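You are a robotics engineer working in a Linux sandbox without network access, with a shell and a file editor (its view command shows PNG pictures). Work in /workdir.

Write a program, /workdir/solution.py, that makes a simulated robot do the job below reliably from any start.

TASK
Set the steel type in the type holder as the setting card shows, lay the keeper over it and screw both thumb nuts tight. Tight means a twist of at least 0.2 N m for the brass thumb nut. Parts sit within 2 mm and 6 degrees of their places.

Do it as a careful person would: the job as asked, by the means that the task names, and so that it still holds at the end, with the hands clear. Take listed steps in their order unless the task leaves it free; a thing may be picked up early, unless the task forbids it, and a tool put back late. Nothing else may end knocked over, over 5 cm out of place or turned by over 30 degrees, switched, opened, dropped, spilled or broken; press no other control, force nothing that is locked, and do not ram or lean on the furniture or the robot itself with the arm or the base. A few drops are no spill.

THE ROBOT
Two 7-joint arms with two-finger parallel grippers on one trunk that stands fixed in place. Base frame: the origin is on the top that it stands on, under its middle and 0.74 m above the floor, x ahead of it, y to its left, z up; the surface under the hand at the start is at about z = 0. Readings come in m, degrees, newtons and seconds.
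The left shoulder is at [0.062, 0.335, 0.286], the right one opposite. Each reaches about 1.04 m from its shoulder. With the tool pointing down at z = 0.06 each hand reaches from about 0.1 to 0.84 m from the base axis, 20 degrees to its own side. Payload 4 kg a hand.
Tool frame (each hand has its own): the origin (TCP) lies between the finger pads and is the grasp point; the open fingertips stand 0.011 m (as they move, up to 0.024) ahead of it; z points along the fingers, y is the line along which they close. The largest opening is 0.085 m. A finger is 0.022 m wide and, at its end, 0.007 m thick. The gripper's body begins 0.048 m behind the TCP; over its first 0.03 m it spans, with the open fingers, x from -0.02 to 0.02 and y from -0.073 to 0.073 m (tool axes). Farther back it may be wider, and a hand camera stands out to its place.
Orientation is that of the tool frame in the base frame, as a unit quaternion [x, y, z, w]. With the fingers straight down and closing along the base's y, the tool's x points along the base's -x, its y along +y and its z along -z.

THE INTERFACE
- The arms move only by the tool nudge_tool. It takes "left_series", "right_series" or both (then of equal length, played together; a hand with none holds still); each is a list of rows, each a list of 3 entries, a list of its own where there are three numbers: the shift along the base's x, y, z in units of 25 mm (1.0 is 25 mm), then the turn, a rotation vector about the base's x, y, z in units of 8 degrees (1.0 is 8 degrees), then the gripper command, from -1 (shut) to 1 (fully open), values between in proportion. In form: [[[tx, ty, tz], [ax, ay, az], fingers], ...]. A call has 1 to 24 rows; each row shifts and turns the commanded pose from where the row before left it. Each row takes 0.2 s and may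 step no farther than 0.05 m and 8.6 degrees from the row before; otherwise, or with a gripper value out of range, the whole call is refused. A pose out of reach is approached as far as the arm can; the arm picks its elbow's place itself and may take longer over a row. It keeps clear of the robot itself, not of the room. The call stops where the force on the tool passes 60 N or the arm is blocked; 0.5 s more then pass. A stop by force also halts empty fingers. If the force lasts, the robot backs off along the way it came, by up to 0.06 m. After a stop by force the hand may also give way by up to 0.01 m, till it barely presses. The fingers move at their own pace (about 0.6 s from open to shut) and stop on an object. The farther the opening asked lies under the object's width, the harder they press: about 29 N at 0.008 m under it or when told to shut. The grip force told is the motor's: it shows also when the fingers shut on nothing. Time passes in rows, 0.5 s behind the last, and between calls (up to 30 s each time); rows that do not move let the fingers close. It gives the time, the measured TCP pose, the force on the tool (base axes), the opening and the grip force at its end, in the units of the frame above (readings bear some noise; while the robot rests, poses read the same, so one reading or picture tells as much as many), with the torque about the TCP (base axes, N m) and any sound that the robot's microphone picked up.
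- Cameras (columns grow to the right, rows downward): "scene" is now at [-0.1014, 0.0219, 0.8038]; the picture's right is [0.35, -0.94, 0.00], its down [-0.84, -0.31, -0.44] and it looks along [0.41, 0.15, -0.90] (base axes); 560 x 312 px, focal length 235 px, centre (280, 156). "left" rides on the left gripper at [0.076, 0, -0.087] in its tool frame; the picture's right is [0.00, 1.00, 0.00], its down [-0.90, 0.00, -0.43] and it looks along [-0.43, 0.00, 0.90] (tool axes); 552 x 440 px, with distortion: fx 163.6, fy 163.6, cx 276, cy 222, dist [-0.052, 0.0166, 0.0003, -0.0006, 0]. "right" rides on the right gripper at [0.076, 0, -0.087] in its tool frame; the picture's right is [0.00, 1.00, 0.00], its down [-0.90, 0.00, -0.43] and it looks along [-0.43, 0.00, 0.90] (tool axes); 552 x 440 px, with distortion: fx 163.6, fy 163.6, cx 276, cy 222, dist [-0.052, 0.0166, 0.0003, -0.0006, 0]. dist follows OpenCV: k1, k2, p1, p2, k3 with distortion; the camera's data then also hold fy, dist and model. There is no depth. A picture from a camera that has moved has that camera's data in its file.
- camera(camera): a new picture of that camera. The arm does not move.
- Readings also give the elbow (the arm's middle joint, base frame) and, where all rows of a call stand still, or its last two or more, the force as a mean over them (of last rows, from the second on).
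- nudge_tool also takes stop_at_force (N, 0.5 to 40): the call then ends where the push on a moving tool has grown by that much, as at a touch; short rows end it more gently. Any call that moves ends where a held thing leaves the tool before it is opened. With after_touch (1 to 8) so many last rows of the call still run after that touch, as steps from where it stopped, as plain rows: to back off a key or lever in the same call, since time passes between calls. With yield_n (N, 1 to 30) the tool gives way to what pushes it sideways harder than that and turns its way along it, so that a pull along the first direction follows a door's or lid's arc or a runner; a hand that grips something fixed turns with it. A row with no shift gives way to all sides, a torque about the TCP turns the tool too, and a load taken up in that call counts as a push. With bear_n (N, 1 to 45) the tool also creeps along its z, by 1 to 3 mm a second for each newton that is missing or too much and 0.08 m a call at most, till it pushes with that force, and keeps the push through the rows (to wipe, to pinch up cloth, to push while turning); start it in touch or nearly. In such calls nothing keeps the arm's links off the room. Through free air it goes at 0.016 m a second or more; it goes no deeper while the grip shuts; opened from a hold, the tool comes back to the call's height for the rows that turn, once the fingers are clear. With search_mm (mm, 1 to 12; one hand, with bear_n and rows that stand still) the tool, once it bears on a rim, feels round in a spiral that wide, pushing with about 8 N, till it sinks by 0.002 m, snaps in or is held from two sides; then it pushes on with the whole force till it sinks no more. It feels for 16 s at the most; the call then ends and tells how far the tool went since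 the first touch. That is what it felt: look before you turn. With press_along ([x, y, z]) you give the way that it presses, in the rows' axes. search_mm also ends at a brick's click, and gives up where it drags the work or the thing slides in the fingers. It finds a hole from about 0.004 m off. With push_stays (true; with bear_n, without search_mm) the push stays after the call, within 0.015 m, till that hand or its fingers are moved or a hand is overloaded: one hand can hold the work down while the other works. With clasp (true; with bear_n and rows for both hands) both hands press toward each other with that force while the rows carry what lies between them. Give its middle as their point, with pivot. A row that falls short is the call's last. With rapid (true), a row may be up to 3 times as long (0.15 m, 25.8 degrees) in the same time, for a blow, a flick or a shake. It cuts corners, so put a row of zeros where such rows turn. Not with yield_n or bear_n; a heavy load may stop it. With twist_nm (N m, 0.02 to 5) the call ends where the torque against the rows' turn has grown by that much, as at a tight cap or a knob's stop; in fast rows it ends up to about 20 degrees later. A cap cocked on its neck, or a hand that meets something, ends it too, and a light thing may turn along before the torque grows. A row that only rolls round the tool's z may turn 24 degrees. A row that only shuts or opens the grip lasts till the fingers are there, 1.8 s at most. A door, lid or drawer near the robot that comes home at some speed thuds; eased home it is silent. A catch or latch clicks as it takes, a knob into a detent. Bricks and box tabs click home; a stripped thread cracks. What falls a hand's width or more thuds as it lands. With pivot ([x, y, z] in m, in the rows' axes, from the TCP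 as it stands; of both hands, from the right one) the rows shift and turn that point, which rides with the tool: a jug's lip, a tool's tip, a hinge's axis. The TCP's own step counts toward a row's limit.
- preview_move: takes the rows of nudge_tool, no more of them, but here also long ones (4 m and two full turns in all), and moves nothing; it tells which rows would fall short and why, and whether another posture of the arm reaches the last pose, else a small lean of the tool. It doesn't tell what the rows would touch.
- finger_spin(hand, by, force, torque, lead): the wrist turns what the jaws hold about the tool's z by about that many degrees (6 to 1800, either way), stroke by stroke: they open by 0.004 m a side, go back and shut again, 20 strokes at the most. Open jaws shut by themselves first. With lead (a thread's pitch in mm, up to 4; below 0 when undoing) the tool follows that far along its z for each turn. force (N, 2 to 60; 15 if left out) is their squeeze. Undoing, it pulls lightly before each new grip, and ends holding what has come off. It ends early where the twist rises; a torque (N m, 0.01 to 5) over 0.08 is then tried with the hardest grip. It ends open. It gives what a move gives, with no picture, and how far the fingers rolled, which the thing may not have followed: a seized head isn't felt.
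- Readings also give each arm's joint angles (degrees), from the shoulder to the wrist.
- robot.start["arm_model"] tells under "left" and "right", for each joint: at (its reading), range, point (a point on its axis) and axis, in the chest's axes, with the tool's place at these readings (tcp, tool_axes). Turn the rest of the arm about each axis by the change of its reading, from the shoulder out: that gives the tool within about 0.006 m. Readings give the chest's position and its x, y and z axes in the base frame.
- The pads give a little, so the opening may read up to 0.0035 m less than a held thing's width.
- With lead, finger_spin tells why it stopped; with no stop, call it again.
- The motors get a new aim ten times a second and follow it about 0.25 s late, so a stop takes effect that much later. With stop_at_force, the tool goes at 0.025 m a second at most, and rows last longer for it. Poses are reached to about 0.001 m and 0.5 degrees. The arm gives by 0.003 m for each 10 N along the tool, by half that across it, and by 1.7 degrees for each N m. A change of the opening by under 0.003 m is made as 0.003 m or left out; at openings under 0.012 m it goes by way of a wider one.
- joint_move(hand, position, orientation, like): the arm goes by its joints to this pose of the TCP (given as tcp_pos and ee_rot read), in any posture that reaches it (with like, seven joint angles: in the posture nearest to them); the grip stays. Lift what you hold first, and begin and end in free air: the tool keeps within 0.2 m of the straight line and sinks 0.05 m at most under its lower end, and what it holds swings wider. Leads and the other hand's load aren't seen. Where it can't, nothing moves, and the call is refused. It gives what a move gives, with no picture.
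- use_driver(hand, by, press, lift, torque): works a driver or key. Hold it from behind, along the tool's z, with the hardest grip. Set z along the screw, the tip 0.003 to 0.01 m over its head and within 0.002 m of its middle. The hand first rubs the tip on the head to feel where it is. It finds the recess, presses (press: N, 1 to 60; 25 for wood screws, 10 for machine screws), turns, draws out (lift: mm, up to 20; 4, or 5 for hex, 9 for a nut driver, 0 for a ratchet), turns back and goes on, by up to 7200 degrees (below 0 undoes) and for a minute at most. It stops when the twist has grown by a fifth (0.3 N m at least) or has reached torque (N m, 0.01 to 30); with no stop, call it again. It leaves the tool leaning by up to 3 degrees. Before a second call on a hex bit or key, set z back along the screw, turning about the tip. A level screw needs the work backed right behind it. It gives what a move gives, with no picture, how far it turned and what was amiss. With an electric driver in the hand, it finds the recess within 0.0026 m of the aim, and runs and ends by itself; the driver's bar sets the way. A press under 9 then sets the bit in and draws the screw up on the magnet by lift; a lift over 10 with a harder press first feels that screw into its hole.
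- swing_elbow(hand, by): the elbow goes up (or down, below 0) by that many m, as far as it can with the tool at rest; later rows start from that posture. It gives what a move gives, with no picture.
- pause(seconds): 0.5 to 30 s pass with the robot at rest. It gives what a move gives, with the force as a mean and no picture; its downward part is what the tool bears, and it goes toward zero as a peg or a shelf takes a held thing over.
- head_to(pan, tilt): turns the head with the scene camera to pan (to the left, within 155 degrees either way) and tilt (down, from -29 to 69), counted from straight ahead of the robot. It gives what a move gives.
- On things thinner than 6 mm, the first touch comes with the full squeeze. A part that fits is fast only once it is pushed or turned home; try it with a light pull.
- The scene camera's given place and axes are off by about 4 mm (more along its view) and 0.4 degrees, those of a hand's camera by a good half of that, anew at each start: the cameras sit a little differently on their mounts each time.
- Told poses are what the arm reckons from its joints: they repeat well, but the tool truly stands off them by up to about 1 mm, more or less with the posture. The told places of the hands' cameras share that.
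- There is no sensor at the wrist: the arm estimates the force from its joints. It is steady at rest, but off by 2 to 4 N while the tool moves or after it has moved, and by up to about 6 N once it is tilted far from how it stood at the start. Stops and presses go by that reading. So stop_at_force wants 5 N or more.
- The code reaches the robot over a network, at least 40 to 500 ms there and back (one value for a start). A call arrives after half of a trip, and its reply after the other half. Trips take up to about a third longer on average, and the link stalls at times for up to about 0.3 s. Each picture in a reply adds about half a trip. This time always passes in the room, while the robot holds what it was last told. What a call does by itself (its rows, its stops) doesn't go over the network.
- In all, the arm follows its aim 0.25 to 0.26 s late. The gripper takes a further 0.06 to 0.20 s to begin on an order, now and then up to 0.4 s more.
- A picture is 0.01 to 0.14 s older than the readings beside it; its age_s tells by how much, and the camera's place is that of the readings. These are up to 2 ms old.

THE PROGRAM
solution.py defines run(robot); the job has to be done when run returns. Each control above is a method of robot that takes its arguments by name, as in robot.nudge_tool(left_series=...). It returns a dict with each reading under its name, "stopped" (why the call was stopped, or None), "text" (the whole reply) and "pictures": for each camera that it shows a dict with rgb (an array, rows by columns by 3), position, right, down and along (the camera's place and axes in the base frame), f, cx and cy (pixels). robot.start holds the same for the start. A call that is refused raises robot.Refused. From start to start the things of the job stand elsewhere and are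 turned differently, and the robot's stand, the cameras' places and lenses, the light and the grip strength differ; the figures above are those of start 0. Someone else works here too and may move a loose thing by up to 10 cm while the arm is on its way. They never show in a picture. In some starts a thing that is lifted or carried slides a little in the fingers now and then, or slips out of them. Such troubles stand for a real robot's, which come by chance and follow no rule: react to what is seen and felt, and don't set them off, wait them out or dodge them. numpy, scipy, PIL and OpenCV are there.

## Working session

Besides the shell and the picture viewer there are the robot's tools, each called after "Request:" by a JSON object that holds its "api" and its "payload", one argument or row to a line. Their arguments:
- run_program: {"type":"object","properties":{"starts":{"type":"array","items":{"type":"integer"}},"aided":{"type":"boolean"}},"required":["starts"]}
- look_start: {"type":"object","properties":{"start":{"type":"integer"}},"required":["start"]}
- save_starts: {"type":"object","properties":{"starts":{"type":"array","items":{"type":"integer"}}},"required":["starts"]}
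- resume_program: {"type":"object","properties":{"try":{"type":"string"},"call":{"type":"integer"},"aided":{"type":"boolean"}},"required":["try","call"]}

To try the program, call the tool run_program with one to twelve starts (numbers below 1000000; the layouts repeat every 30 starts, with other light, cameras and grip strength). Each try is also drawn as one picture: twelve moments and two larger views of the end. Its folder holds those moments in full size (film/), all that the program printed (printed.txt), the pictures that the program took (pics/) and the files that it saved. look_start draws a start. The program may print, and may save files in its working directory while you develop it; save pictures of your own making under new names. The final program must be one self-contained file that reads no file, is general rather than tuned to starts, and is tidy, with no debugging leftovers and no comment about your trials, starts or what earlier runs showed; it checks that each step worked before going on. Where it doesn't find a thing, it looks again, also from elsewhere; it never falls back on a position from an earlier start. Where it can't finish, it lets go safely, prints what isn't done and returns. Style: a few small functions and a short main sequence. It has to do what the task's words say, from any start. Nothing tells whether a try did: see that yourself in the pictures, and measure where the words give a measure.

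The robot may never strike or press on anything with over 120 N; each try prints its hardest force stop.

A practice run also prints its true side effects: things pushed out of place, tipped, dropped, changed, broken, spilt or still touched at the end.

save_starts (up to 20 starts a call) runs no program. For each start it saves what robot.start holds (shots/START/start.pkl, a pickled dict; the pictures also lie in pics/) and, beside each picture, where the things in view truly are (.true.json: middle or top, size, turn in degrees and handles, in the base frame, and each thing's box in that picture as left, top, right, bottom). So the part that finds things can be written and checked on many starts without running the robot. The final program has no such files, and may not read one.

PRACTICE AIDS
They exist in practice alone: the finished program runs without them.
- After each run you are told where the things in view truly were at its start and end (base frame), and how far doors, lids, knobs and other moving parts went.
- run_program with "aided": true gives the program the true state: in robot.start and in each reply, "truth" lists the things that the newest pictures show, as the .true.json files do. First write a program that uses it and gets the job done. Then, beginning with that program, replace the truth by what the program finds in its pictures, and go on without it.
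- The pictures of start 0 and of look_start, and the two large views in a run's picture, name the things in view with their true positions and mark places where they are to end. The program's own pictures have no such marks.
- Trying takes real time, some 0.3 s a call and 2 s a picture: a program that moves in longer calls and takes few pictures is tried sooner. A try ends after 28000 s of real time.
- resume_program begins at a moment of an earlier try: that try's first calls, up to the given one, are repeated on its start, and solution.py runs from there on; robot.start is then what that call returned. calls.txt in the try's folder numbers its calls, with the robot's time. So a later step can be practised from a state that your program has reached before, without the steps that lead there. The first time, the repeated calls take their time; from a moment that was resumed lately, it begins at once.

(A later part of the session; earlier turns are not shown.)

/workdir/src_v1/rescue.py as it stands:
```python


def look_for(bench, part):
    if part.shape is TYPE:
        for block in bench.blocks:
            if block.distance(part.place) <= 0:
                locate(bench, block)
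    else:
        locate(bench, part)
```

```bash
cd /workdir && cat src/handling.py src/rescue.py
```

```text
# ---------------------------------------------------------------- taking and placing

Way = namedtuple("Way", "cost pick start width opening arm place goal", defaults=[None] * 3)
LIFT = 0.06

# Pinches: turn of the hand on the part, depth of the fingertips under its top, its width there, play, cost.
PINCHES = {
    TYPE: [(turn, 0.008, 0.012, 0.009, 18) if turn % 180 else (turn, 0.018, 0.017, 0.015, 0) for turn in range(0, 360, 90)],
    KEEPER: [(turn, depth, 0.034, play, cost) for turn in (0, 180)
             for depth, play, cost in ((0.008, 0.016, 0), (0.008, 0.008, 20), (0.004, 0.012, 60))],
    NUT: [(turn, 0.0095, 0.027, play, cost) for turn in range(0, 360, 20) for play, cost in ((0.016, 0), (0.008, 20))]}
WAIST = {TYPE: 0.018, KEEPER: 0.0025, NUT: 0.011}      # where along its axis a fallen part is taken
SEAT_LEANS, TURNING_LEANS = {TYPE: range(-36, 37, 4), KEEPER: [0], NUT: [0]}, range(-64, 65, 8)
# Heights of a part's underside: where it meets its seat, under which it has likely and surely entered, the lowest.
ENTRY = {TYPE: (0.0228, 0.0195, 0.018, 0.014), KEEPER: (0.053, 0.04, 0.04, 0.034), NUT: (0.053, 0.0512, 0.0495, 0.044)}
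SPIN_STROKE = [-45, -90, -135, -175]


def finger_points(pose, opening):
    """Points on the outside of the fingers."""
    return place_points(tool_frame(pose), [
        [x, side * (opening / 2 + out), tip_ahead(opening) - back] for x in (-0.011, 0, 0.011) for side in (-1, 1)
        for back, out in ((0, 0), (0, 0.008), (0.012, 0.014), (0.025, 0.02), (0.04, 0.03))])


def grips(part, leans):
    """The pinches of a part with these leans of the hand; start is its frame once the pads have squared it up."""
    floor = 0.001 + (0.0 if part.shape is KEEPER else max(0.0, part.lowest))
    for turn, depth, width, play, cost in PINCHES[part.shape]:
        across = part.where[:3, :3] @ spin(turn)[:, 1]
        if abs(across[2]) > 0.72:
            continue
        start, yaw = turned(part, across, across * FLAT), np.degrees(np.arctan2(-across[0], across[1]))
        height, under, inward = (part.shape.size[2] - depth, 0, 1e-4) if part.upright else (WAIST[part.shape], 0.006, 1.5e-4)
        for lean in leans:
            pose, side = np.r_[place_points(start, height * UP) - under * UP, yaw, lean], np.sign(lean)
            corner = side * spin(yaw)[:, 0] * (0.011 - inward * abs(lean))      # the pads' lowest corner
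            pose = shifted(pose, corner + tool_axes(pose) @ [0.011 * side, 0, -tip_ahead(width)])
            pose[2] += max(0.0, floor - finger_points(pose, width)[:, 2].min())
            yield Way(cost + 100 * abs(across[2]), pose, start, width, width + play)


def placings(held, goals):
    """Those of some frames to which a hand can bring what it holds, each with the hand's pose there."""
    tools = np.reshape(goals, (-1, 4, 4)) @ inv(held)
    usable = (abs(tools[:, 2, 1]) < 0.1) & (tools[:, 2, 2] < -0.35)
    return [(goals[i], hand_pose(tools[i])) for i in np.flatnonzero(usable)]


def options(bench, part, goals, leans):
    """All ways to take a part to one of some frames, the best first."""
    others = [other for other in bench.others(bench.in_work) if other is not part and other.distance(part.middle) < 0.1]
    ways = []
    for way in grips(part, leans):
        fingers = np.vstack([finger_points(way.pick, opening) for opening in (way.opening, way.width)])
        gap = min((other.distance(fingers).min() for other in others), default=1.0)
        if gap > 0:
            ways += [way._replace(cost=way.cost + 5000 * max(0, 0.006 - gap) + max(abs(way.pick[4]), abs(place[4])),
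                                  place=place, goal=goal)
                     for goal, place in placings(inv(tool_frame(way.pick)) @ way.start, goals)]
    if not ways:
        return []
    stations = np.array([[way.pick, way.place] for way in ways])
    strokes = SPIN_STROKE if part.shape is NUT and goals[0][2, 3] > KEEPER_SEATED else []
    poses = np.hstack([stations, raised(stations, LIFT)] + [stations[:, 1:] + [0, 0, 0, turn, 0] for turn in strokes])
    found = []
    for arm in bench.arms:
        rolls = abs(arm.posture(poses.reshape(-1, 5))[2]).reshape(len(ways), -1).max(1)
        found += [way._replace(arm=arm, cost=way.cost + 1500 * max(0, 0.012 - margin) + 0.15 * max(0, roll - 90))
                  for way, margin, roll in zip(ways, arm.margin(poses), rolls) if margin > 0]
    return sorted(found, key=lambda way: way.cost)


def approach(bench, ways):
    """Bring a hand over a part by the first way that the arm can follow to its end; None if there is none."""
    for way in ways[:25]:
        arm = way.arm
        bench.use(arm)
        arm.rise_to(TRAVEL_HEIGHT)
        there, on = arm.route(arm.pose, over(way.pick)), arm.route(over(way.pick), over(way.place))
        if there is not None and on is not None and arm.in_reach(
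                np.vstack([there[::3], there[-1], way.pick, there[-1], on[::3], on[-1], way.place])):
            arm.opening = way.opening
            arm.go(there)
            return way
    return None


def over(pose):
    return raised(pose, max(LIFT, TRAVEL_HEIGHT - pose[2]))


def confirm(view, part):
    """A part's frame as a close picture shows it; None if it is not there."""
    if part.shape is TYPE:
        likeness, where = find_glyph(view, part.glyph, part.where, 0.005)
        return where if likeness > 0.33 + 0.45 * unit(view.origin - part.middle) @ part.where[:3, 2] else None
    where, fit = align([view], part.shape.edge, part.shape.outline, part.where, FLAT_SPREAD)
    return where if fit > 0.55 else None


def grasp(part, way):
    """Close the fingers on the part under the hand."""
    arm = way.arm
    arm.go(raised(way.pick, 0.035), 0.0125)
    where = confirm(arm.look(), Thing(part.shape, way.start, part.glyph)) if part.upright else way.start
    if where is None:
        raise Trouble(f"the {part.shape.name} is no longer where it was")
    pick, part.where = hand_pose(where @ inv(way.start) @ tool_frame(way.pick)), where
    arm.go(raised(pick, 0.03), 0.008)
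    arm.steer(np.zeros(3), pick[:3], [0.02, 0.008, 0.0])
    held = inv(arm.tool) @ part.where
    if abs(arm.set_opening(0.0) - way.width) > 0.004:
        raise Trouble(f"the fingers did not close on the {part.shape.name}")
    arm.part, arm.held = part, held


def see_held(views, part, held):
    """How a part sits in the fingers, as a frame in the tool frame; None if that cannot be seen."""
    if part.shape is TYPE:
        return see_held_type(views, part.glyph, held)
    spread = [0.001, 0.001, 0.002, 1, 3, 1] if part.shape is KEEPER else [0.001, 0.001, 0.001, 0, 0, 0]
    held, fit = align(views, part.shape.edge, part.shape.outline, held, spread, 8.0, held=True)
    return held if fit > 0.55 else None


def take_aim(bench, arm, base, seat):
    """Measure the held part and what it is to go on in the same two pictures."""
    middles = arm.viewpoints(base.corners(0.006), UP, 0.13, hand_pose(base.where @ seat @ inv(arm.held)),
                             np.linspace(-0.108, 0.108, 7)[:, None] * base.where[:3, 0], share=0.5)
    pairs = [[shifted(middle, side * tool_axes(middle)[:, 1]) for side in (-0.04, 0.04)] for middle in middles[:200]]
    for pair in [pair for pair in pairs if arm.margin(pair) > 0][:12:3]:
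        views = [arm.look() for side in pair if arm.try_travel(side)]
        if arm.width < 0.006:
            raise Trouble("a part slipped out of the fingers")
        if len(views) < 2:
            continue
        where, fit = align(views, base.shape.edge, base.shape.outline, base.where, [.003, .003, .001, 0, 0, 1], 3.0)
        held = see_held(views, arm.part, arm.held)
        if fit <= 0.7:
            find_again(bench, base, views)
        elif held is not None:
            bench.shift(base, where)
            arm.held = held
            return
    raise Trouble(f"the {arm.part.shape.name} in the hand and the {base.shape.name} cannot be made out")


def hover(arm, goal):
    """Bring the held part to just above a frame."""
    arm.travel(raised(hand_pose(goal @ inv(arm.held)), 0.045))
    arm.steer(arm.held[:3, 3], goal[:3, 3], [0.027, 0.012, 0.003])


def insert(bench, arm, base, goal):
    """Lower the held part onto its seat on the base till it has entered."""
    seat = inv(base.where) @ goal
    arm.go(over(arm.pose), 0.02)
    mouth, likely, surely, lowest = ENTRY[arm.part.shape]
    for _ in range(3):
        take_aim(bench, arm, base, seat)
        goal = base.where @ seat
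        hover(arm, moved(goal, (mouth - goal[2, 3]) * UP))
        arm.feel_down(lowest)
        if arm.load_height > surely:
            arm.feel_round()
        if arm.load_height < likely:
            arm.part.where = goal
            return
        arm.go(raised(arm.pose, 0.045), 0.01)
    raise Trouble(f"the {arm.part.shape.name} does not go onto its seat")


def let_go(arm):
    arm.set_opening(arm.width + 0.011)
    arm.part = None
    arm.go(raised(arm.pose, 0.045), 0.015)


def free_spots(bench, part):
    """Frames in which a part can stand on the bare mat, the nearest to the holder first."""
    places = sorted(lattice(0.5, 0.9, 0.04).reshape(-1, 3) + MIDDLE, key=lambda place: norm(place - bench.holder.place))
    spots = [flat_frame(*place, yaw) for place in places for yaw in range(0, 360, 45)]
    rims = np.array([place_points(spot, part.shape.outline[::3, :3])[:, :2] for spot in spots])
    return [spot for spot, room in zip(spots, bench.arms[0].clutter.query(rims)[0].min(1)) if room > 0.04][:600:5]


def on_its_side(shape, spot):
    """The frames in which a shape lies on a spot, tipped over to the front."""
    tipped = moved(moved(spot, shape.size[2] / 2 * np.array([0, 1, 0])), [0, 0, 0, 90, 0, 0])
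    sides = [moved(tipped, [0, 0, 0, 0, 0, turn]) for turn in sorted({pinch[0] for pinch in PINCHES[shape]})]
    return [frame(-Thing(shape, side).lowest * UP) @ side for side in sides]


def put_down(arm, spots):
    """Set the held part down in the first of these frames that the arm can reach."""
    arm.go(over(arm.pose) if arm.pose[2] < TRAVEL_HEIGHT else arm.pose, 0.02)
    for spot, place in placings(arm.held, spots):
        if arm.margin([place, over(place)]) > 0 and arm.try_travel(over(place)):
            lowest = min(0.0, finger_points(place, arm.width)[:, 2].min())
            hover(arm, frame((0.005 - lowest) * UP) @ spot)
            arm.feel_down(-0.006, 5.0)
            arm.part.where = spot
            return let_go(arm)
    raise Trouble(f"there is no free spot for the {arm.part.shape.name}")


def stopovers(bench, part, goals):
    """Lists of frames on the mat from which a part can go on toward its goals, the most useful list first."""
    shape, spots = part.shape, free_spots(bench, part)
    yield [spot for spot in spots if options(bench, Thing(shape, spot), goals[::3], [0])]
    if not part.upright:
        yield spots
    if shape is not KEEPER:
        lying = [(spot, on_its_side(shape, spot)) for spot in spots[:60]]
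        yield [side for spot, sides in lying if options(bench, Thing(shape, sides[0]), [spot], [-40, 40, 48, 56])
               for side in sides]


def fetch(bench, part, goals, base):
    """Take a part and lower it onto one of some frames on the base; returns the arm that still holds it.

    A part that cannot go there from where it lies is first moved to a free spot and stood up.
    """
    for _ in range(5):
        bench.take_up(part)
        upright = part.upright
        way = approach(bench, options(bench, part, goals, SEAT_LEANS[part.shape]) if upright else [])
        if way:
            grasp(part, way)
            insert(bench, way.arm, base, way.goal)
            return way.arm
        for spots in stopovers(bench, part, goals):
            way = approach(bench, options(bench, part, spots, TURNING_LEANS))
            if way:
                break
        else:
            break
        grasp(part, way)
        put_down(way.arm, [way.goal] + spots)
        if not (upright and part.upright):
            look_for(bench, part)
    raise Trouble(f"no hand can take the {part.shape.name} to its place")


def clear_hand(bench):
    """After a mishap, put down what is still held and lift the hand clear."""
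    arm = bench.busy
    if arm is None:
        return
    arm.reply = bench.robot.pause(seconds=1.0)
    if arm.part and arm.width > 0.006:
        spots = free_spots(bench, arm.part)
        put_down(arm, spots + [side for spot in spots for side in on_its_side(arm.part.shape, spot)])
    elif arm.part:
        arm.part.where, arm.part = arm.tool @ arm.held, None
    if not arm.opening:
        arm.set_opening(arm.width + 0.011)
    arm.rise_to(TRAVEL_HEIGHT)


# ---------------------------------------------------------------- parts that have fallen
# A border is an array of rows, each of four vectors: a point on an edge, the direction in which the
# picture gets brighter there, and the normals of the faces that must be seen and not seen for that.

Solid = namedtuple("Solid", "metal contrast filling border")


def prism_border(corners, low, high, ends=(-1, 1), gap=0.004):
    """The border of an upright prism with these corners (anticlockwise), as it shows against a brighter ground."""
    corners = np.c_[corners, np.zeros(len(corners))]
    sides = np.roll(corners, -1, axis=0) - corners
    normals, rows = unit(np.cross(sides, UP)), []
    for corner, side, normal, earlier in zip(corners, sides, normals, np.roll(normals, 1, axis=0)):
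        edges = [(corner + low * UP, (high - low) * UP, earlier)]
        edges += [(corner + (high if end > 0 else low) * UP, side, end * UP) for end in ends]
        for start, edge, other in edges:
            count = max(1, round(norm(edge) / gap))
            for point in start + (np.arange(count)[:, None] + 0.5) / count * edge:
                rows += [[point, unit(normal + other), *faces] for faces in ((normal, other), (other, normal))]
    return np.array(rows)


def box_border(width, depth, *heights, **options):
    return prism_border(np.array([[1, 1], [-1, 1], [-1, -1], [1, -1]]) * [width / 2, depth / 2], *heights, **options)


def label_border():
    """The border of the pale label on the front of a type."""
    front = frame([0, -TYPE.size[1] / 2, 0.0215], Rotation.from_euler("x", 90, degrees=True).as_matrix())
    return np.array([[place_points(front, row[:3]), -front[:3, :3] @ row[3:], front[:3, 2], -front[:3, 2]]
                     for row in rectangle(0.0086, 0.0086, 0, corner=0.001)[::2]])


def filling(shape, cell, is_solid):
    points = voxels(shape.size, cell).reshape(-1, 3) + shape.size * UP / 2
    return points[is_solid(*abs(points.T))]


SOLIDS = {
    TYPE: Solid("steel", "green", filling(TYPE, 0.003, lambda x, y, z: (z < 0.028) | (y < 0.0063)),
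                np.r_[box_border(0.012, 0.017, 0, 0.028), box_border(0.012, 0.0126, 0.028, 0.038, [1]), label_border()]),
    NUT: Solid("brass", "blue", filling(NUT, 0.0035, lambda x, y, z: np.hypot(x, y) < np.where(z < 0.006, 0.009, 0.013)),
               prism_border(circle(0.0137, 0, 16)[:, :2], 0.006, 0.016, gap=0.006)),
    KEEPER: Solid("brass", "blue", filling(KEEPER, 0.005, lambda x, y, z: (x > 0.082) | (y > 0.007)),
                  box_border(0.24, 0.034, 0, 0.005, gap=0.012))}


def look_round(bench, place, radius, nearest, slant):
    """Pictures of the surroundings of a place, from above and from four sides."""
    ring = place + circle(radius, 0, 6)[:, :3]
    ways = [UP] + [unit(UP + slant * out) for out in circle(1, 0, 4)[:, 3:] @ spin(bench.chance.uniform(0, 90))]
    return [view for toward in ways for view in bench.views(ring, toward, nearest, 1)]


def occupancy(views, metal, points, others):
    """How well pictures agree that points are of a metal: 1 all do, 0 unseen or explained by other things."""
    alike = [other for other in others if other.shape in SOLIDS and SOLIDS[other.shape].metal == metal]
    total = np.zeros(len(points))
    for view in views:
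        evidence = 2.5 * getattr(view, metal) - 1.5
        for other in alike:
            box = np.r_[other.corners(0.001), other.corners(0.001) - other.where[:3, 2] * other.shape.size[2]]
            cv2.fillConvexPoly(evidence, cv2.convexHull(view.project(box).round().astype(np.int32)), 0.0)
        pixels = view.project(points)
        clear = view.shows(pixels)
        for other in others:
            if other not in alike:
                below = (other.corners()[:, 2].max() - points[:, 2:]) / (view.origin[2] - points[:, 2:])
                clear &= (below[:, 0] < 0) | (other.distance(points + (view.origin - points) * below) > 0.001)
        total += clear * map_coordinates(evidence, pixels[:, ::-1].T, order=1)
    return total / len(views)


class Space:
    """The space over a place on the bench as some pictures show it, into which a shape can be fitted."""

    def __init__(self, views, shape, others, place, reach, cell):
        self.views, self.size, self.solid, self.cell = views, shape.size, SOLIDS[shape], cell
        self.points = voxels([2 * reach, 2 * reach, 0.084], cell) + [*place[:2], 0.036]
        others = [other for other in others if other.distance(place) < 1.5 * reach + 0.04]
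        self.values = occupancy(views, self.solid.metal, self.points.reshape(-1, 3), others).reshape(self.points.shape[:3])
        to_robot = norm(self.points[..., None, :2] - COLUMNS[:, :2], axis=-1) - COLUMNS[:, 2]
        self.values[(self.points[..., 2] < 0) | (to_robot.min(-1) < 0.035)] = -1

    def filled(self, frames, blur):
        """For each frame, how well the shape's inside is of its metal."""
        inside = frames[:, None, :3, 3] + (self.solid.filling - self.size * UP / 2) @ frames[:, :3, :3].transpose(0, 2, 1)
        cells = np.moveaxis(inside - self.points[0, 0, 0], -1, 0) / self.cell
        return map_coordinates(gaussian_filter(self.values, blur / self.cell), cells, order=1, cval=-1).mean(1)

    def bordered(self, frames, blur):
        """For each frame, how clearly the shape's border shows."""
        point, way, seen, unseen = np.moveaxis(np.einsum("nij,bkj->nbki", frames[:, :3, :3], self.solid.border), 2, 0)
        point, total = point + (frames[:, :3, 3] - frames[:, :3, 2] * self.size[2] / 2)[:, None], 0
        for view in self.views:
            toward = unit(view.origin - point)
            which, row = np.nonzero((np.sum(toward * seen, -1) > 0.1) & (np.sum(toward * unseen, -1) < 0.1))
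            dim, bright = (view.project(point[which, row] + side * (0.001 + blur) * way[which, row]) for side in (-1, 1))
            rise = np.subtract(*(map_coordinates(getattr(view, self.solid.contrast), at[:, ::-1].T, order=1) for at in (bright, dim)))
            total += np.bincount(which, view.shows(dim) * (np.tanh(rise / 0.3) - 0.25), len(frames))
        return 8 * total / len(self.views) / len(self.solid.border)

    def fit(self, frames, steps, level=False):
        """Improve guesses of the shape's middle frame by ever smaller random changes; returns the best with its score."""
        chance, size = np.random.default_rng(0), self.size
        for step in steps:
            scores = self.filled(frames, 0.3 * step) + self.bordered(frames, 0.4 * step)
            frames = frames[np.argsort(-scores)[:25].repeat(10)]
            by = chance.normal(size=(len(frames), 6)) * step * (np.arange(len(frames)) % 10 > 0)[:, None]
            turn = by[:, 3:] / np.sqrt(size @ size - size ** 2) * (abs(frames[:, 2, :3]) if level else 1)
            frames[:, :3, 3] += np.einsum("nij,nj->ni", frames[:, :3, :3], by[:, :3] * np.sqrt(size / size.min()) / 2)
            frames[:, :3, :3] = frames[:, :3, :3] @ Rotation.from_rotvec(turn).as_matrix()
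        return scores.max(), frames[0]

    def finds(self, count):
        """Fits at the places that are most of the metal, the best first."""
        blurred, found = gaussian_filter(self.values, 0.003 / self.cell), []
        for _ in range(count):
            peak = self.points[np.unravel_index(blurred.argmax(), blurred.shape)]
            blurred[norm((self.points - peak)[..., :2], axis=-1) < 0.022] = -1
            starts = np.array([frame(peak, turn) for turn in Rotation.random(1000, 0).as_matrix()])
            found.append(self.fit(starts, np.geomspace(0.012, 0.001, 14)))
        return sorted(found, key=lambda fit: -fit[0])

    def refine(self, middle):
        """The best fit among the ways up in which the shape looks much the same; a low and level one is likelier."""
        upmost = middle[:3, abs(middle[2, :3]).argmax()]
        levelling = Rotation.align_vectors([UP * upmost[2]], [upmost])[0].as_matrix()
        fits = []
        for axes, level in ((middle[:3, :3], False), (levelling @ middle[:3, :3], True)):
            for way in Rotation.from_euler("ZX", [[turn, flip] for turn in range(0, 360, 90) for flip in (0, 180)], True):
                score, found = self.fit(frame(middle[:3, 3], axes @ way.as_matrix())[None], np.geomspace(.006, .0003, 10), level)
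                fits.append((score + 0.12 * level - 10 * found[2, 3], found))
        return max(fits, key=lambda fit: fit[0])[1]


def stands_at(views, piece, where):
    """Whether pictures from several sides show a type's glyph just where it would be in a frame."""
    return sum(find_glyph(view, piece.glyph, where, 0.0025)[0] > 0.65 for view in views) >= 3


def look_closely(bench, part, place):
    """Look for a part at a place from close by and note its frame; returns whether it is there."""
    shape, others = part.shape, bench.others(part)
    views = look_round(bench, place, shape.size.max() / 2 + 0.015, 0.125, 0.9)
    if shape is TYPE:
        seats = [moved(block.where, slot) for block in bench.blocks for slot in SLOTS]
        for where in [part.where] + seats + [moved(bench.holder.where, pocket) for pocket in POCKETS]:
            taken = any(other.shape is TYPE and other.bears(Thing(TYPE, where)) for other in others)
            if norm((where[:3, 3] - place) * FLAT) < 0.04 and not taken and stands_at(views, part, where):
                part.where = where
                return True
    space = Space(views, shape, others, place, shape.size.max() / 2 + 0.025, 0.0025 if shape is KEEPER else 0.0015)
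    middle = space.refine(space.finds(3)[0][1])
    if space.bordered(middle[None], 0)[0] < 0.27 or space.filled(middle[None], 0)[0] < 0.25:
        return False
    if shape is KEEPER and middle[2, 2] < 0:
        middle = moved(middle, [0, 0, 0, 180, 0, 0])
    part.where = moved(middle, -shape.size * UP / 2)
    if part.upright and shape is not TYPE:
        part.where = align(views, shape.edge, shape.outline, part.where, [0.002, 0.002, 0.003, 0, 0, 1])[0]
    sunk = [other.corners()[0, 2] - part.lowest for other in others if other.bears(part)] + [-part.lowest]
    part.where = frame(max([0.0] + [depth for depth in sunk if depth < 0.004]) * UP) @ part.where
    return True


def look_for(bench, part):
    """Find out where and which way up a part lies, in ever wider circles round where it last was."""
    for base in [bench.holder] + bench.blocks:
        if base.distance(part.middle) < 0.15 or base is bench.holder:
            locate(bench, base)
    last = part.middle * FLAT
    if look_closely(bench, part, last + min(part.middle[2], 0.03) * UP):
        return
    for place in last + np.r_[[[0, 0, 0]], circle(0.16, 0, 5)[:, :3]]:
        views = look_round(bench, place, 0.12, 0.2, 0.5)
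        finds = Space(views, part.shape, bench.others(part), place, part.shape.size.max() / 2 + 0.13, 0.003).finds(8) if views else []
        if any(score > 0.65 and look_closely(bench, part, middle[:3, 3]) for score, middle in finds[:2]):
            return
    raise Trouble(f"a {part.shape.name} has fallen and is not to be found")
```

```bash
cd /workdir && cat src/job.py src/devlog.py src/drops.py; cat dev.py; cat tmp/t27.py
```

```text
# ---------------------------------------------------------------- the job

TWIST = 0.25                         # N m
THREAD_PITCH = 1.25                  # mm
NUT_SEATED = KEEPER_SEATED + KEEPER.size[2]


def pocket(bench, index):
    return moved(bench.holder.where, POCKETS[index])


def is_set(bench, index):
    miss = inv(pocket(bench, index)) @ bench.line[index].where
    return norm(miss[:3, 3]) < 0.005 and min(miss[0, 0], miss[2, 2]) > 0.95


def check_type(bench, view, index):
    piece = bench.line[index]
    if find_glyph(view, piece.glyph, pocket(bench, index), 0.003)[0] < 0.7:
        bench.take_up(piece)
        raise Trouble("a piece of type does not stand in its pocket")


def set_line(bench):
    """Set the type that the card shows, first all that the working arm can take, and check the line."""
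    def needs_other_arm(index):
        ways = options(bench, bench.line[index], [pocket(bench, index)], SEAT_LEANS[TYPE])
        return not ways or ways[0].arm is not bench.busy

    missing = [index for index in range(len(POCKETS)) if not is_set(bench, index)]
    for index in sorted(missing, key=lambda index: (bench.line[index] is not bench.in_work, needs_other_arm(index))):
        arm = fetch(bench, bench.line[index], [pocket(bench, index)], bench.holder)
        let_go(arm)
        check_type(bench, arm.look(), index)
    view = locate(bench, bench.holder)
    for index in range(len(POCKETS)):
        check_type(bench, view, index)


def seats_on_holder(bench, place, step):
    return [moved(bench.holder.where, [*place, 0, 0, turn]) for turn in range(0, 360, step)]


def keeper_is_seated(bench):
    """Whether the keeper lies level on the studs' bosses, by what is known of it."""
    miss = inv(bench.holder.where) @ moved(bench.keeper.where, -KEEPER_SEATED * UP)
    return np.all(abs(miss[:3, 3]) < 0.003) and min(abs(miss[0, 0]), miss[2, 2]) > np.cos(np.radians(1.5))


def lay_keeper(bench):
    keeper, holder = bench.keeper, bench.holder
    if bench.in_work is not keeper:
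        bench.take_up(keeper)
        locate(bench, keeper)
    if not keeper_is_seated(bench):
        let_go(fetch(bench, keeper, seats_on_holder(bench, KEEPER_SEATED * UP, 180), holder))
    views = list(bench.views(np.r_[holder.corners(0.01), keeper.corners()], count=2))
    holder.where = align(views, HOLDER.edge, HOLDER.outline, holder.where, FLAT_SPREAD)[0]
    keeper.where, fit = align(views, KEEPER.edge, KEEPER.outline, keeper.where, [0.003, 0.003, 0.004, 0, 2, 1])
    if fit < 0.6 or not keeper_is_seated(bench):
        raise Trouble("the keeper does not lie flat over the type")


def spin_nut(arm, by):
    """Turn the nut stroke by stroke along its thread; returns whether that ended early."""
    arm.reply = arm.robot.finger_spin(hand=arm.side, by=by, force=15 if by > 0 else 40,
                                      torque=TWIST if by > 0 else 0.5, lead=np.sign(by) * THREAD_PITCH)
    arm.aim, arm.opening = arm.tool, arm.width if arm.width > NUT.size[0] + 0.005 else 0.0
    return bool(arm.reply["stopped"])


def resists_twist(arm, grip, roll):
    """Turn the nut on with the hardest grip; returns whether the twist then rises as at a tight nut.

    Each stroke begins at the pose grip, in which the wrist's last joint stands at roll.
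    """
    for twist in (1.0, 1.0, TWIST):
        rolled = arm.roll - roll
        rolled += wrap(arm.pose[3] - grip[3] - rolled)
        arm.go([grip + [0, 0, 0, turn, 0] for turn in np.linspace(rolled, 0, 4)])
        arm.set_opening(0.0)
        arm.play(arm.rows(grip + [0, 0, 0, -60, 0], 1.0, 4.0), twist_nm=twist)
        arm.aim, resisted = arm.tool, bool(arm.reply["stopped"]) and abs(arm.width - NUT.size[0]) < 0.004
        arm.set_opening(NUT.size[0] + 0.015)
    return resisted


def tighten(arm):
    """Spin the nut in the fingers down its stud; returns whether it came tight on the keeper."""
    seated, roll = raised(arm.pose, NUT_SEATED - arm.load_height), arm.roll
    arm.part = None
    for _ in range(6):
        turns = (arm.pose[2] - seated[2]) * 1000 / THREAD_PITCH
        stopped = spin_nut(arm, min(1800, 360 * turns + 240) if turns > 0.1 else 720)
        above = arm.pose[2] - seated[2]
        if stopped and above > 0.0055:
            return False
        if (stopped or above < 0) and resists_twist(arm, seated, roll):
            return True
    return False


def take_off(arm, nut):
    """Undo the nut till it is free in the fingers."""
    for _ in range(9):
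        spin_nut(arm, -1800)
        if not arm.opening:
            arm.part = nut
            return
    raise DeadEnd("a thumb nut can be neither tightened nor undone")


def start_nut(bench, nut, stud):
    """Set a nut on its stud, or take hold of it where it already sits there; returns the arm."""
    miss = place_points(inv(bench.holder.where), nut.place) - stud
    if not (nut.upright and norm(miss[:2]) < 0.004 and -0.015 < miss[2] < -0.0015):
        return fetch(bench, nut, seats_on_holder(bench, stud, 20), bench.keeper)
    way = approach(bench, options(bench, nut, [nut.where], [0]))
    if not way:
        raise Trouble("the thumb nut on its stud cannot be reached")
    grasp(nut, way)
    return way.arm


def screw_nuts(bench):
    def cost(pairs):
        ways = [options(bench, nut, seats_on_holder(bench, stud, 20), [0]) for nut, stud in pairs]
        return sum(found[0].cost if found else 1000 for found in ways)

    if bench.to_screw is None:
        bench.to_screw = min(list(zip(bench.nuts, STUDS)), list(zip(bench.nuts[::-1], STUDS)), key=cost)
    while bench.to_screw:
        nut, stud = bench.to_screw[0]
        if bench.in_work is not nut:
            bench.take_up(nut)
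            locate(bench, nut)
        arm = start_nut(bench, nut, stud)
        nut.where = moved(bench.holder.where, [*stud[:2], NUT_SEATED])
        if not tighten(arm):
            take_off(arm, nut)
            raise Trouble("a thumb nut does not come tight")
        bench.in_work, bench.to_screw = None, bench.to_screw[1:]
        arm.rise_to(TRAVEL_HEIGHT)


def persist(bench, step):
    """Do a step; after a mishap clear the hand, look for the part in work and take the step up again."""
    bench.in_work = None
    for attempt in range(8):
        try:
            if attempt:
                clear_hand(bench)
            if bench.in_work:
                look_for(bench, bench.in_work)
            return step(bench)
        except Trouble as trouble:
            reason = str(trouble)
    raise DeadEnd(reason)


def withdraw(bench):
    try:
        clear_hand(bench)
        if bench.busy:
            bench.busy.park()
    except (Trouble, bench.robot.Refused) as trouble:
        print(f"The hand could not be withdrawn: {trouble}.")


def run(robot):
    bench = Bench(robot)
    steps = [(survey, "finding the parts"), (choose_type, "reading the card"), (set_line, "setting the type"),
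             (lay_keeper, "laying the keeper"), (screw_nuts, "screwing the thumb nuts tight")]
    try:
        while steps:
            persist(bench, steps[0][0])
            steps.pop(0)
    except (DeadEnd, robot.Refused) as trouble:
        print(f"Stopped: {trouble}. Not done: {', '.join(name for _, name in steps)}.")
    withdraw(bench)


# ======================= development only =======================
import pickle, time, traceback, sys
np.set_printoptions(precision=2, suppress=True, linewidth=220)
T0 = time.time(); LOG = []; SHOTS = []; DEV = dict(truth=[], bench=None, clock=0)
def say(*a): LOG.append(f"[{DEV['clock']:.0f}s {time.time()-T0:.0f}] " + ' '.join(str(x) for x in a))
def mm(v): return np.round(np.asarray(v) * 1000, 1).tolist()
class Proxy:
    def __init__(self, robot): self._r = robot; self.n = 0
    def __getattr__(self, name):
        f = getattr(self._r, name)
        if name in ('start', 'Refused'): return f
        def call(**k):
            r = f(**k); self.n += 1
            DEV['clock'] = r.get('clock', DEV['clock'])
            if name == 'camera': DEV['truth'] = r.get('truth') or []
            if r.get('stopped'): say('    #', self.n, name, 'STOP', r['stopped'][:110])
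            if name == 'finger_spin': say('    #', self.n, 'spin', mm(r[k['hand'] + '_tcp_pos']), r[k['hand'] + '_width'], [l for l in r['text'].split('\n') if 'rolled' in l or 'twist' in l or 'turn' in l][:3])
            if name == 'preview_move' and 'fall short' in r['text']: say('    preview:', r['text'][:300].replace('\n', ' | '))
            if name == 'nudge_tool': DEV['last'] = r
            if r.get('sound') or r.get('sounds'): say('    #', self.n, 'SOUND', r.get('sound') or r.get('sounds'))
            return r
        return call
KEY = {'holder': 'type holder', 'keeper': 'keeper', 'nut': 'thumb nut', 'type': ' type', 'type block': 'block'}
def true_of(shape, where):
    c = place_points(where, shape.size * UP / 2)
    T = [t for t in DEV['truth'] if (t['name'].endswith(' type') if shape is TYPE else KEY[shape.name] in t['name'] and 'leaflet' not in t['name'])]
    if not T: return None
    t = min(T, key=lambda t: norm(np.array(t['centre']) - c))
    return t if norm(np.array(t['centre']) - c) < .035 else None
def err(shape, where):
    t = true_of(shape, where)
    if t is None: return 'n/a'
    d = place_points(where, shape.size * UP / 2) - t['centre']
    return f"{t['name']} err {mm(d[:2] if shape is HOLDER else d)} yaw {wrap(heading(where) - t.get('yaw', 0)):.1f} tilt {t.get('tilt')}"
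def tilt(where): return round(float(np.degrees(np.arccos(np.clip(where[2, 2], -1, 1)))), 1)
def hook(name, after=None, before=None, owner=None):
    old = getattr(owner, name) if owner else globals()[name]
    def new(*a, **k):
        if before: before(*a, **k)
        r = old(*a, **k)
        if after: after(r, *a, **k)
        return r
    setattr(owner, name, new) if owner else globals().__setitem__(name, new)
def _look(v, arm):
    v.index = len(SHOTS)
    SHOTS.append(dict(tag=sys._getframe(2).f_code.co_name + '/' + sys._getframe(3).f_code.co_name, side=arm.side, pic=v.data, tcp=arm.read('tcp_pos'), rot=arm.read('ee_rot'), width=v.opening, q=arm.read('joint angles'), truth=DEV['truth'], pose=arm.pose, mount=arm.lens.mount.copy(), mat=arm.lens.mat, call=arm.robot.n))
hook('look', _look, owner=Arm)
hook('__init__', lambda r, b, robot: DEV.update(bench=b), owner=Bench)
hook('take_stock', lambda r, b, v: say('stock', r, r and [(t.shape.name, mm(t.place[:2]), round(heading(t.where))) for t in b.things], r and ('card', mm(b.card[:2, 3]), round(heading(b.card)))))
hook('calibrate', lambda r, b, arm: say('calibrated', arm.side, arm.lens.mount * [1e3, 1e3, 1e3, 1, 1, 1, 100], err(HOLDER, b.holder.where), 'shot', len(SHOTS)))
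hook('find_again', lambda r, b, t, v, *a: say('find_again', t.shape.name, r, err(t.shape, t.where), 'shot', v[0].index))
hook('read_glyphs', lambda r, v, b: say('read_glyphs', r is not None, 'shot', v.index))
def _assign(r, cost):
    L = -cost; rest = np.delete(L, r[1], axis=1)
    say('likeness', L[r], 'best spare', rest.max(1) if rest.size else None)
hook('linear_sum_assignment', _assign)
hook('approach', lambda r, b, ways: say('== call', b.robot.n, b.in_work.shape.name, r and (r.arm.side, 'pick', r.pick, 'place', r.place, 'goal', mm(r.goal[:3, 3]), 'cost', round(r.cost), 'of', len(ways), 'q', np.round(r.arm.read('joint angles')).astype(int).tolist())))
hook('confirm', lambda r, v, part: say('  confirm', None if r is None else (mm(r[:3, 3] - part.place), err(part.shape, r)), 'shot', v.index))
hook('grasp', lambda r, part, way: say('  picked w', way.arm.width))
def _pre_aim(b, arm, base, seat): DEV['held'] = arm.held
def _aim(_, b, arm, base, seat):
    held, r, part = DEV['held'], arm.held, arm.part
    say('  aim shot', len(SHOTS) - 1, 'change', mm(r[:3, 3] - held[:3, 3]), Rotation.from_matrix(r[:3, :3] @ held[:3, :3].T).as_rotvec(degrees=True), '| held', err(part.shape, arm.tool @ r), '| base', err(base.shape, base.where), 'z', mm(base.place[2]))
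hook('take_aim', _aim, _pre_aim)
hook('keeper_is_seated', lambda r, b: say('  seated', r, mm(place_points(inv(b.holder.where), b.keeper.place)), tilt(b.keeper.where), err(KEEPER, b.keeper.where), err(HOLDER, b.holder.where)))
hook('tighten', lambda r, arm: say('  tighten', r, mm(arm.pose[2])))
hook('resists_twist', lambda r, arm, grip, roll: say('  resists', r, 'turned', round(wrap(arm.pose[3] - grip[3]))))
hook('look_closely', lambda r, b, part, place: say('  closely at', mm(place), r, 'shot', len(SHOTS)))
hook('refine', lambda r, S, m: say('  refined', mm(r[:3, 3]), 'up', r[2, :3], 'border', S.bordered(r[None], 0), 'filled', S.filled(r[None], 0), 'views', len(S.views)), owner=Space)
hook('finds', lambda r, S, n: say('  finds', [(round(float(s), 2), mm(m[:3, 3])) for s, m in r[:3]]), owner=Space)
hook('put_down', lambda r, arm, spots: say('  put down', arm.pose))
hook('feel_round', lambda r, arm: say('  SEARCHED to', mm(arm.load_height)), owner=Arm)
hook('look_for', lambda r, b, part: say('LOOKED FOR', part.shape.name, mm(part.place), 'tilt', tilt(part.where), err(part.shape, part.where)))
def _before_feel(arm, z, *a, **k):
    if not DEV.get('aided') or not DEV.get('probe', False): return
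    part, held = arm.part, arm.held; arm.look(); t = true_of(part.shape, arm.tool @ held); h = [x for x in DEV['truth'] if x['name'] == 'type holder']
    if t and h:
        H = flat_frame(*h[0]['centre'][:2], 0, h[0]['yaw']); c = place_points(inv(H), t['centre'])
        c[0] -= {TYPE: (np.round(c[0] / .016 - .5) + .5) * .016, KEEPER: 0, NUT: .105 * np.sign(c[0])}[part.shape]
        e = arm.tool @ held; axis = H[:3, :3].T @ e[:3, 2] * part.shape.size[2] / 2
        cam = H[:3, :3].T @ arm.tool[:3, 0]
        say('  HOVER', part.shape.name, 'centre', mm(c), 'foot', mm(c - axis), 'tilt', t['tilt'], 'est', tilt(e), 'yaw', round(wrap(t['yaw'] - h[0]['yaw']), 1), 'cam', np.round(cam[:2], 1).tolist(), 'zerr', mm(place_points(e, part.shape.size * UP / 2)[2] - t['centre'][2]))
hook('feel_down', lambda r, arm, z, *a, **k: say('  felt to', mm(arm.load_height), 'F', arm.read('ft_force')), _before_feel, owner=Arm)
_fg = find_glyph
def find_glyph(view, glyph, where, reach):
    r = _fg(view, glyph, where, reach); who = sys._getframe(1).f_code.co_name
    if who not in ('<listcomp>', '<genexpr>', 'read_block'): say('     glyph', who, round(r[0], 2), mm((inv(where) @ r[1])[:2, 3]), err(TYPE, r[1]) if 'check' in who else '')
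    return r
hook('find_foot', lambda r, v, where: say('     foot', round(r[0], 2), mm(place_points(inv(where), r[2]) - r[1])))
_al = align
def align(views, channel, outline, where, spread, *a, **k):
    r = _al(views, channel, outline, where, spread, *a, **k)
    say('     align', sys._getframe(1).f_code.co_name, round(r[1], 2), mm((inv(where) @ r[0])[:3, 3]), Rotation.from_matrix((inv(where) @ r[0])[:3, :3]).as_rotvec(degrees=True))
    return r
def _played(r, arm, rows, **k):
    if not r and not arm.reply['stopped']:
        say('    SHORT', arm.side, sys._getframe(3).f_code.co_name, sys._getframe(4).f_code.co_name, 'rows', len(rows), 'pose', arm.pose, 'q', arm.read('joint angles'), 'elbow', arm.read('elbow'), [l for l in arm.reply['text'].split('\n') if not l.startswith(('left_', 'right_', 'chest', 'head', 'clock'))])
hook('play', _played, owner=Arm)
_ti = Trouble.__init__
Trouble.__init__ = lambda self, *a: (say('TROUBLE', *a, 'call', DEV['bench'].robot.n), _ti(self, *a))[1]
_run = run
def run(robot):
    DEV['aided'] = bool(robot.start.get('truth'))
    try: _run(Proxy(robot))
    except Exception:
        say(traceback.format_exc()); print(traceback.format_exc()[-600:])
    finally:
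        say('end'); pickle.dump(SHOTS, open('shots.pkl', 'wb')); open('log.txt', 'w').write('\n'.join(LOG) + '\n')


DROPS = []
def snapshot(bench): return [(t.shape.name, t.where.copy(), t.glyph) for t in bench.things]
def drop_run(robot):
    bench = Bench(robot); chance = np.random.default_rng(int(abs(robot.start['left_tcp_pos'][1]) * 1e4))
    persist(bench, survey); persist(bench, choose_type)
    parts = [bench.line[i] for i in (5, 0, 3, 7, 9, 2)] + bench.nuts + [bench.keeper]
    for k, part in enumerate(parts):
        try:
            goals = [pocket(bench, bench.line.index(part))] if part.shape is TYPE else seats_on_holder(bench, KEEPER_SEATED * UP, 180) if part.shape is KEEPER else seats_on_holder(bench, STUDS[int(part.place[1] < bench.holder.place[1])], 20)
            if part.shape is not TYPE: locate(bench, part)
            way = approach(bench, part, options(bench, part, goals, SEAT_LEANS[part.shape]))
            if not way: continue
            arm = way.arm; pick_up(part, way)
            name = true_of(part.shape, part.where)['name']
            route = arm.route(arm.pose, raised(over(carried(way.pick, part.where, way.goal)), chance.uniform(0, .04)))
            rows = arm.rows(route, .045); cut = int(len(rows) * chance.random())
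            rows = rows[:cut] + [[a, b, 2 * (way.width + .012) / .085 - 1] for a, b, _ in (rows[cut:cut + 2])]
            arm.opening = way.width + .012; arm.play(rows); arm.reply = robot.pause(seconds=1.5)
            part.where, arm.part = arm.tool @ arm.held, None
            first = len(SHOTS); things = snapshot(bench); index = bench.things.index(part)
            look_round(bench, part.middle * [1, 1, 0], 0.12, 0.2, 0.5)
            cands = [t for s in SHOTS[first:] for t in s['truth'] if t['name'] == name]
            known = [o.middle for o in bench.things if o is not part and o.shape is part.shape]
            cands = [t for t in cands if all(norm(t['centre'] - m) > .006 for m in known)]
            if not cands: say('GONE', name); part.where = flat_frame(2, 2); continue
            t = cands[0]; mid = len(SHOTS)
            look_round(bench, np.array(t['centre']), part.shape.size.max() / 2 + .015, 0.125, 0.9)
            DROPS.append(dict(things=things, index=index, truth=t, far=(first, mid), near=(mid, len(SHOTS))))
            say('DROP', name, mm(part.middle), t)
            part.where = frame(np.array(t['centre']) - part.shape.size * UP / 2)
        except Trouble:
            clear_hand(bench)
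        pickle.dump(DROPS, open('drops.pkl', 'wb'))
    withdraw(bench)
_run = drop_run
import sys, pickle, numpy as np
sys.path.insert(0,'/workdir')
from shots import *
from scipy.spatial.transform import Rotation
np.set_printoptions(precision=2,suppress=True,linewidth=220,legacy='1.25')
def use(*names):
    g={}
    exec(compile(''.join(open(f'/workdir/src/{n}.py').read() for n in names),'src','exec'),g)
    return g
LAY=pickle.load(open('/workdir/layouts.pkl','rb'))
def view_of(g,s,lens):
    v=g['View'](s['pic'],lens,g['frame'](s['tcp'],Rotation.from_quat(s['rot']).as_matrix()),s['width']); v.s=s; return v
def views_of(g,S,tags,lenses=None):
    lenses=lenses if lenses is not None else {}
    return [view_of(g,s,lenses.setdefault(s['side'],g['Lens']())) for s in S if s['tag'] in tags]
from dev import *
g=use('motion','camera','things','glyphs','bench','handling','rescue','job'); globals().update(g)
import time
class R:
    def __init__(s,n): s.start=load(n)
def mk(n):
    L=LAY[n]; b=Bench(R(n))
    b.holder=Thing(HOLDER,flat_frame(*L['holder'],0,-90)); b.keeper=Thing(KEEPER,flat_frame(*L['keeper'][:2],.018,L['keeper'][2]))
    b.blocks=[Thing(BLOCK,flat_frame(*L[k][:2],0,L[k][2])) for k in 'AB']; b.nuts=[Thing(NUT,flat_frame(*x[:2],0,-180)) for x in L['nuts']]
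    cards=[flat_frame(c[1],c[2],0,c[3])@frame([0,-.0965,0]) for c in L['cards']]
    face=lattice(.42,.3,.01).reshape(-1,3)+[0,.15,0]
    for a in b.arms:
        if cards: a.boards=cKDTree(np.vstack([place_points(c@BOARD_FACE,face) for c in cards]))
    T=[Thing(TYPE,moved(k.where,s)) for k in b.blocks for s in SLOTS]
    b.line=[T[i] for i in (6,3,11,12,0,5,7,9,13,2)]; b.spare=[t for t in T if t not in b.line]
    return b,b.line
if __name__=='__main__':
  for n in (0,1,2,3,6,8,20,29):
    b,line=mk(n); t0=time.time(); out=[]
    H=b.holder.where
    off=np.linspace(-.16,.16,9)[:,None]*H[:3,0]
    for i,p in enumerate(line):
        w=options(b,p,type_grips(p.where),[pocket(b,i)])
        c,arm,pick,op,goal=w[0]; place=carried(pick,p.where,goal)
        vp=arm.viewpoints(b.holder.corners(.006),like=place,offsets=off,share=.5,nearest=.13)
        vp=[m for m in vp[:300] if arm.margin([shifted(m,s*tool_axes(m)[:,1]) for s in (-.04,.04)])>=0][:1]
        if vp:
            eye=place_points(inv(H)@tool_frame(vp[0]),CAMERA_PLACE)
        out.append(f"{arm.side[0]}{'F' if op>.03 else 'S'}{pick[4]:.0f}"+(f"[{wrap(vp[0][3]-place[3]):.0f},{vp[0][4]-place[4]:.0f},e{eye[0]*100:.0f},{eye[2]*100:.0f}]" if vp else '[none]'))
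    off=np.array([H[:3,:3]@[u,v,0] for u in (-.12,-.06,0,.06,.12) for v in (-.06,0,.06)])
    print(n,' '.join(out),f'{time.time()-t0:.1f}')
    for a in b.arms:
        v=varied(a.viewpoints(b.holder.corners(.012),offsets=off))
        print('    cal',a.side,[(round(p[3]),p[4],np.round(100*place_points(inv(H)@tool_frame(p),CAMERA_PLACE)).astype(int).tolist()) for p in v])
```

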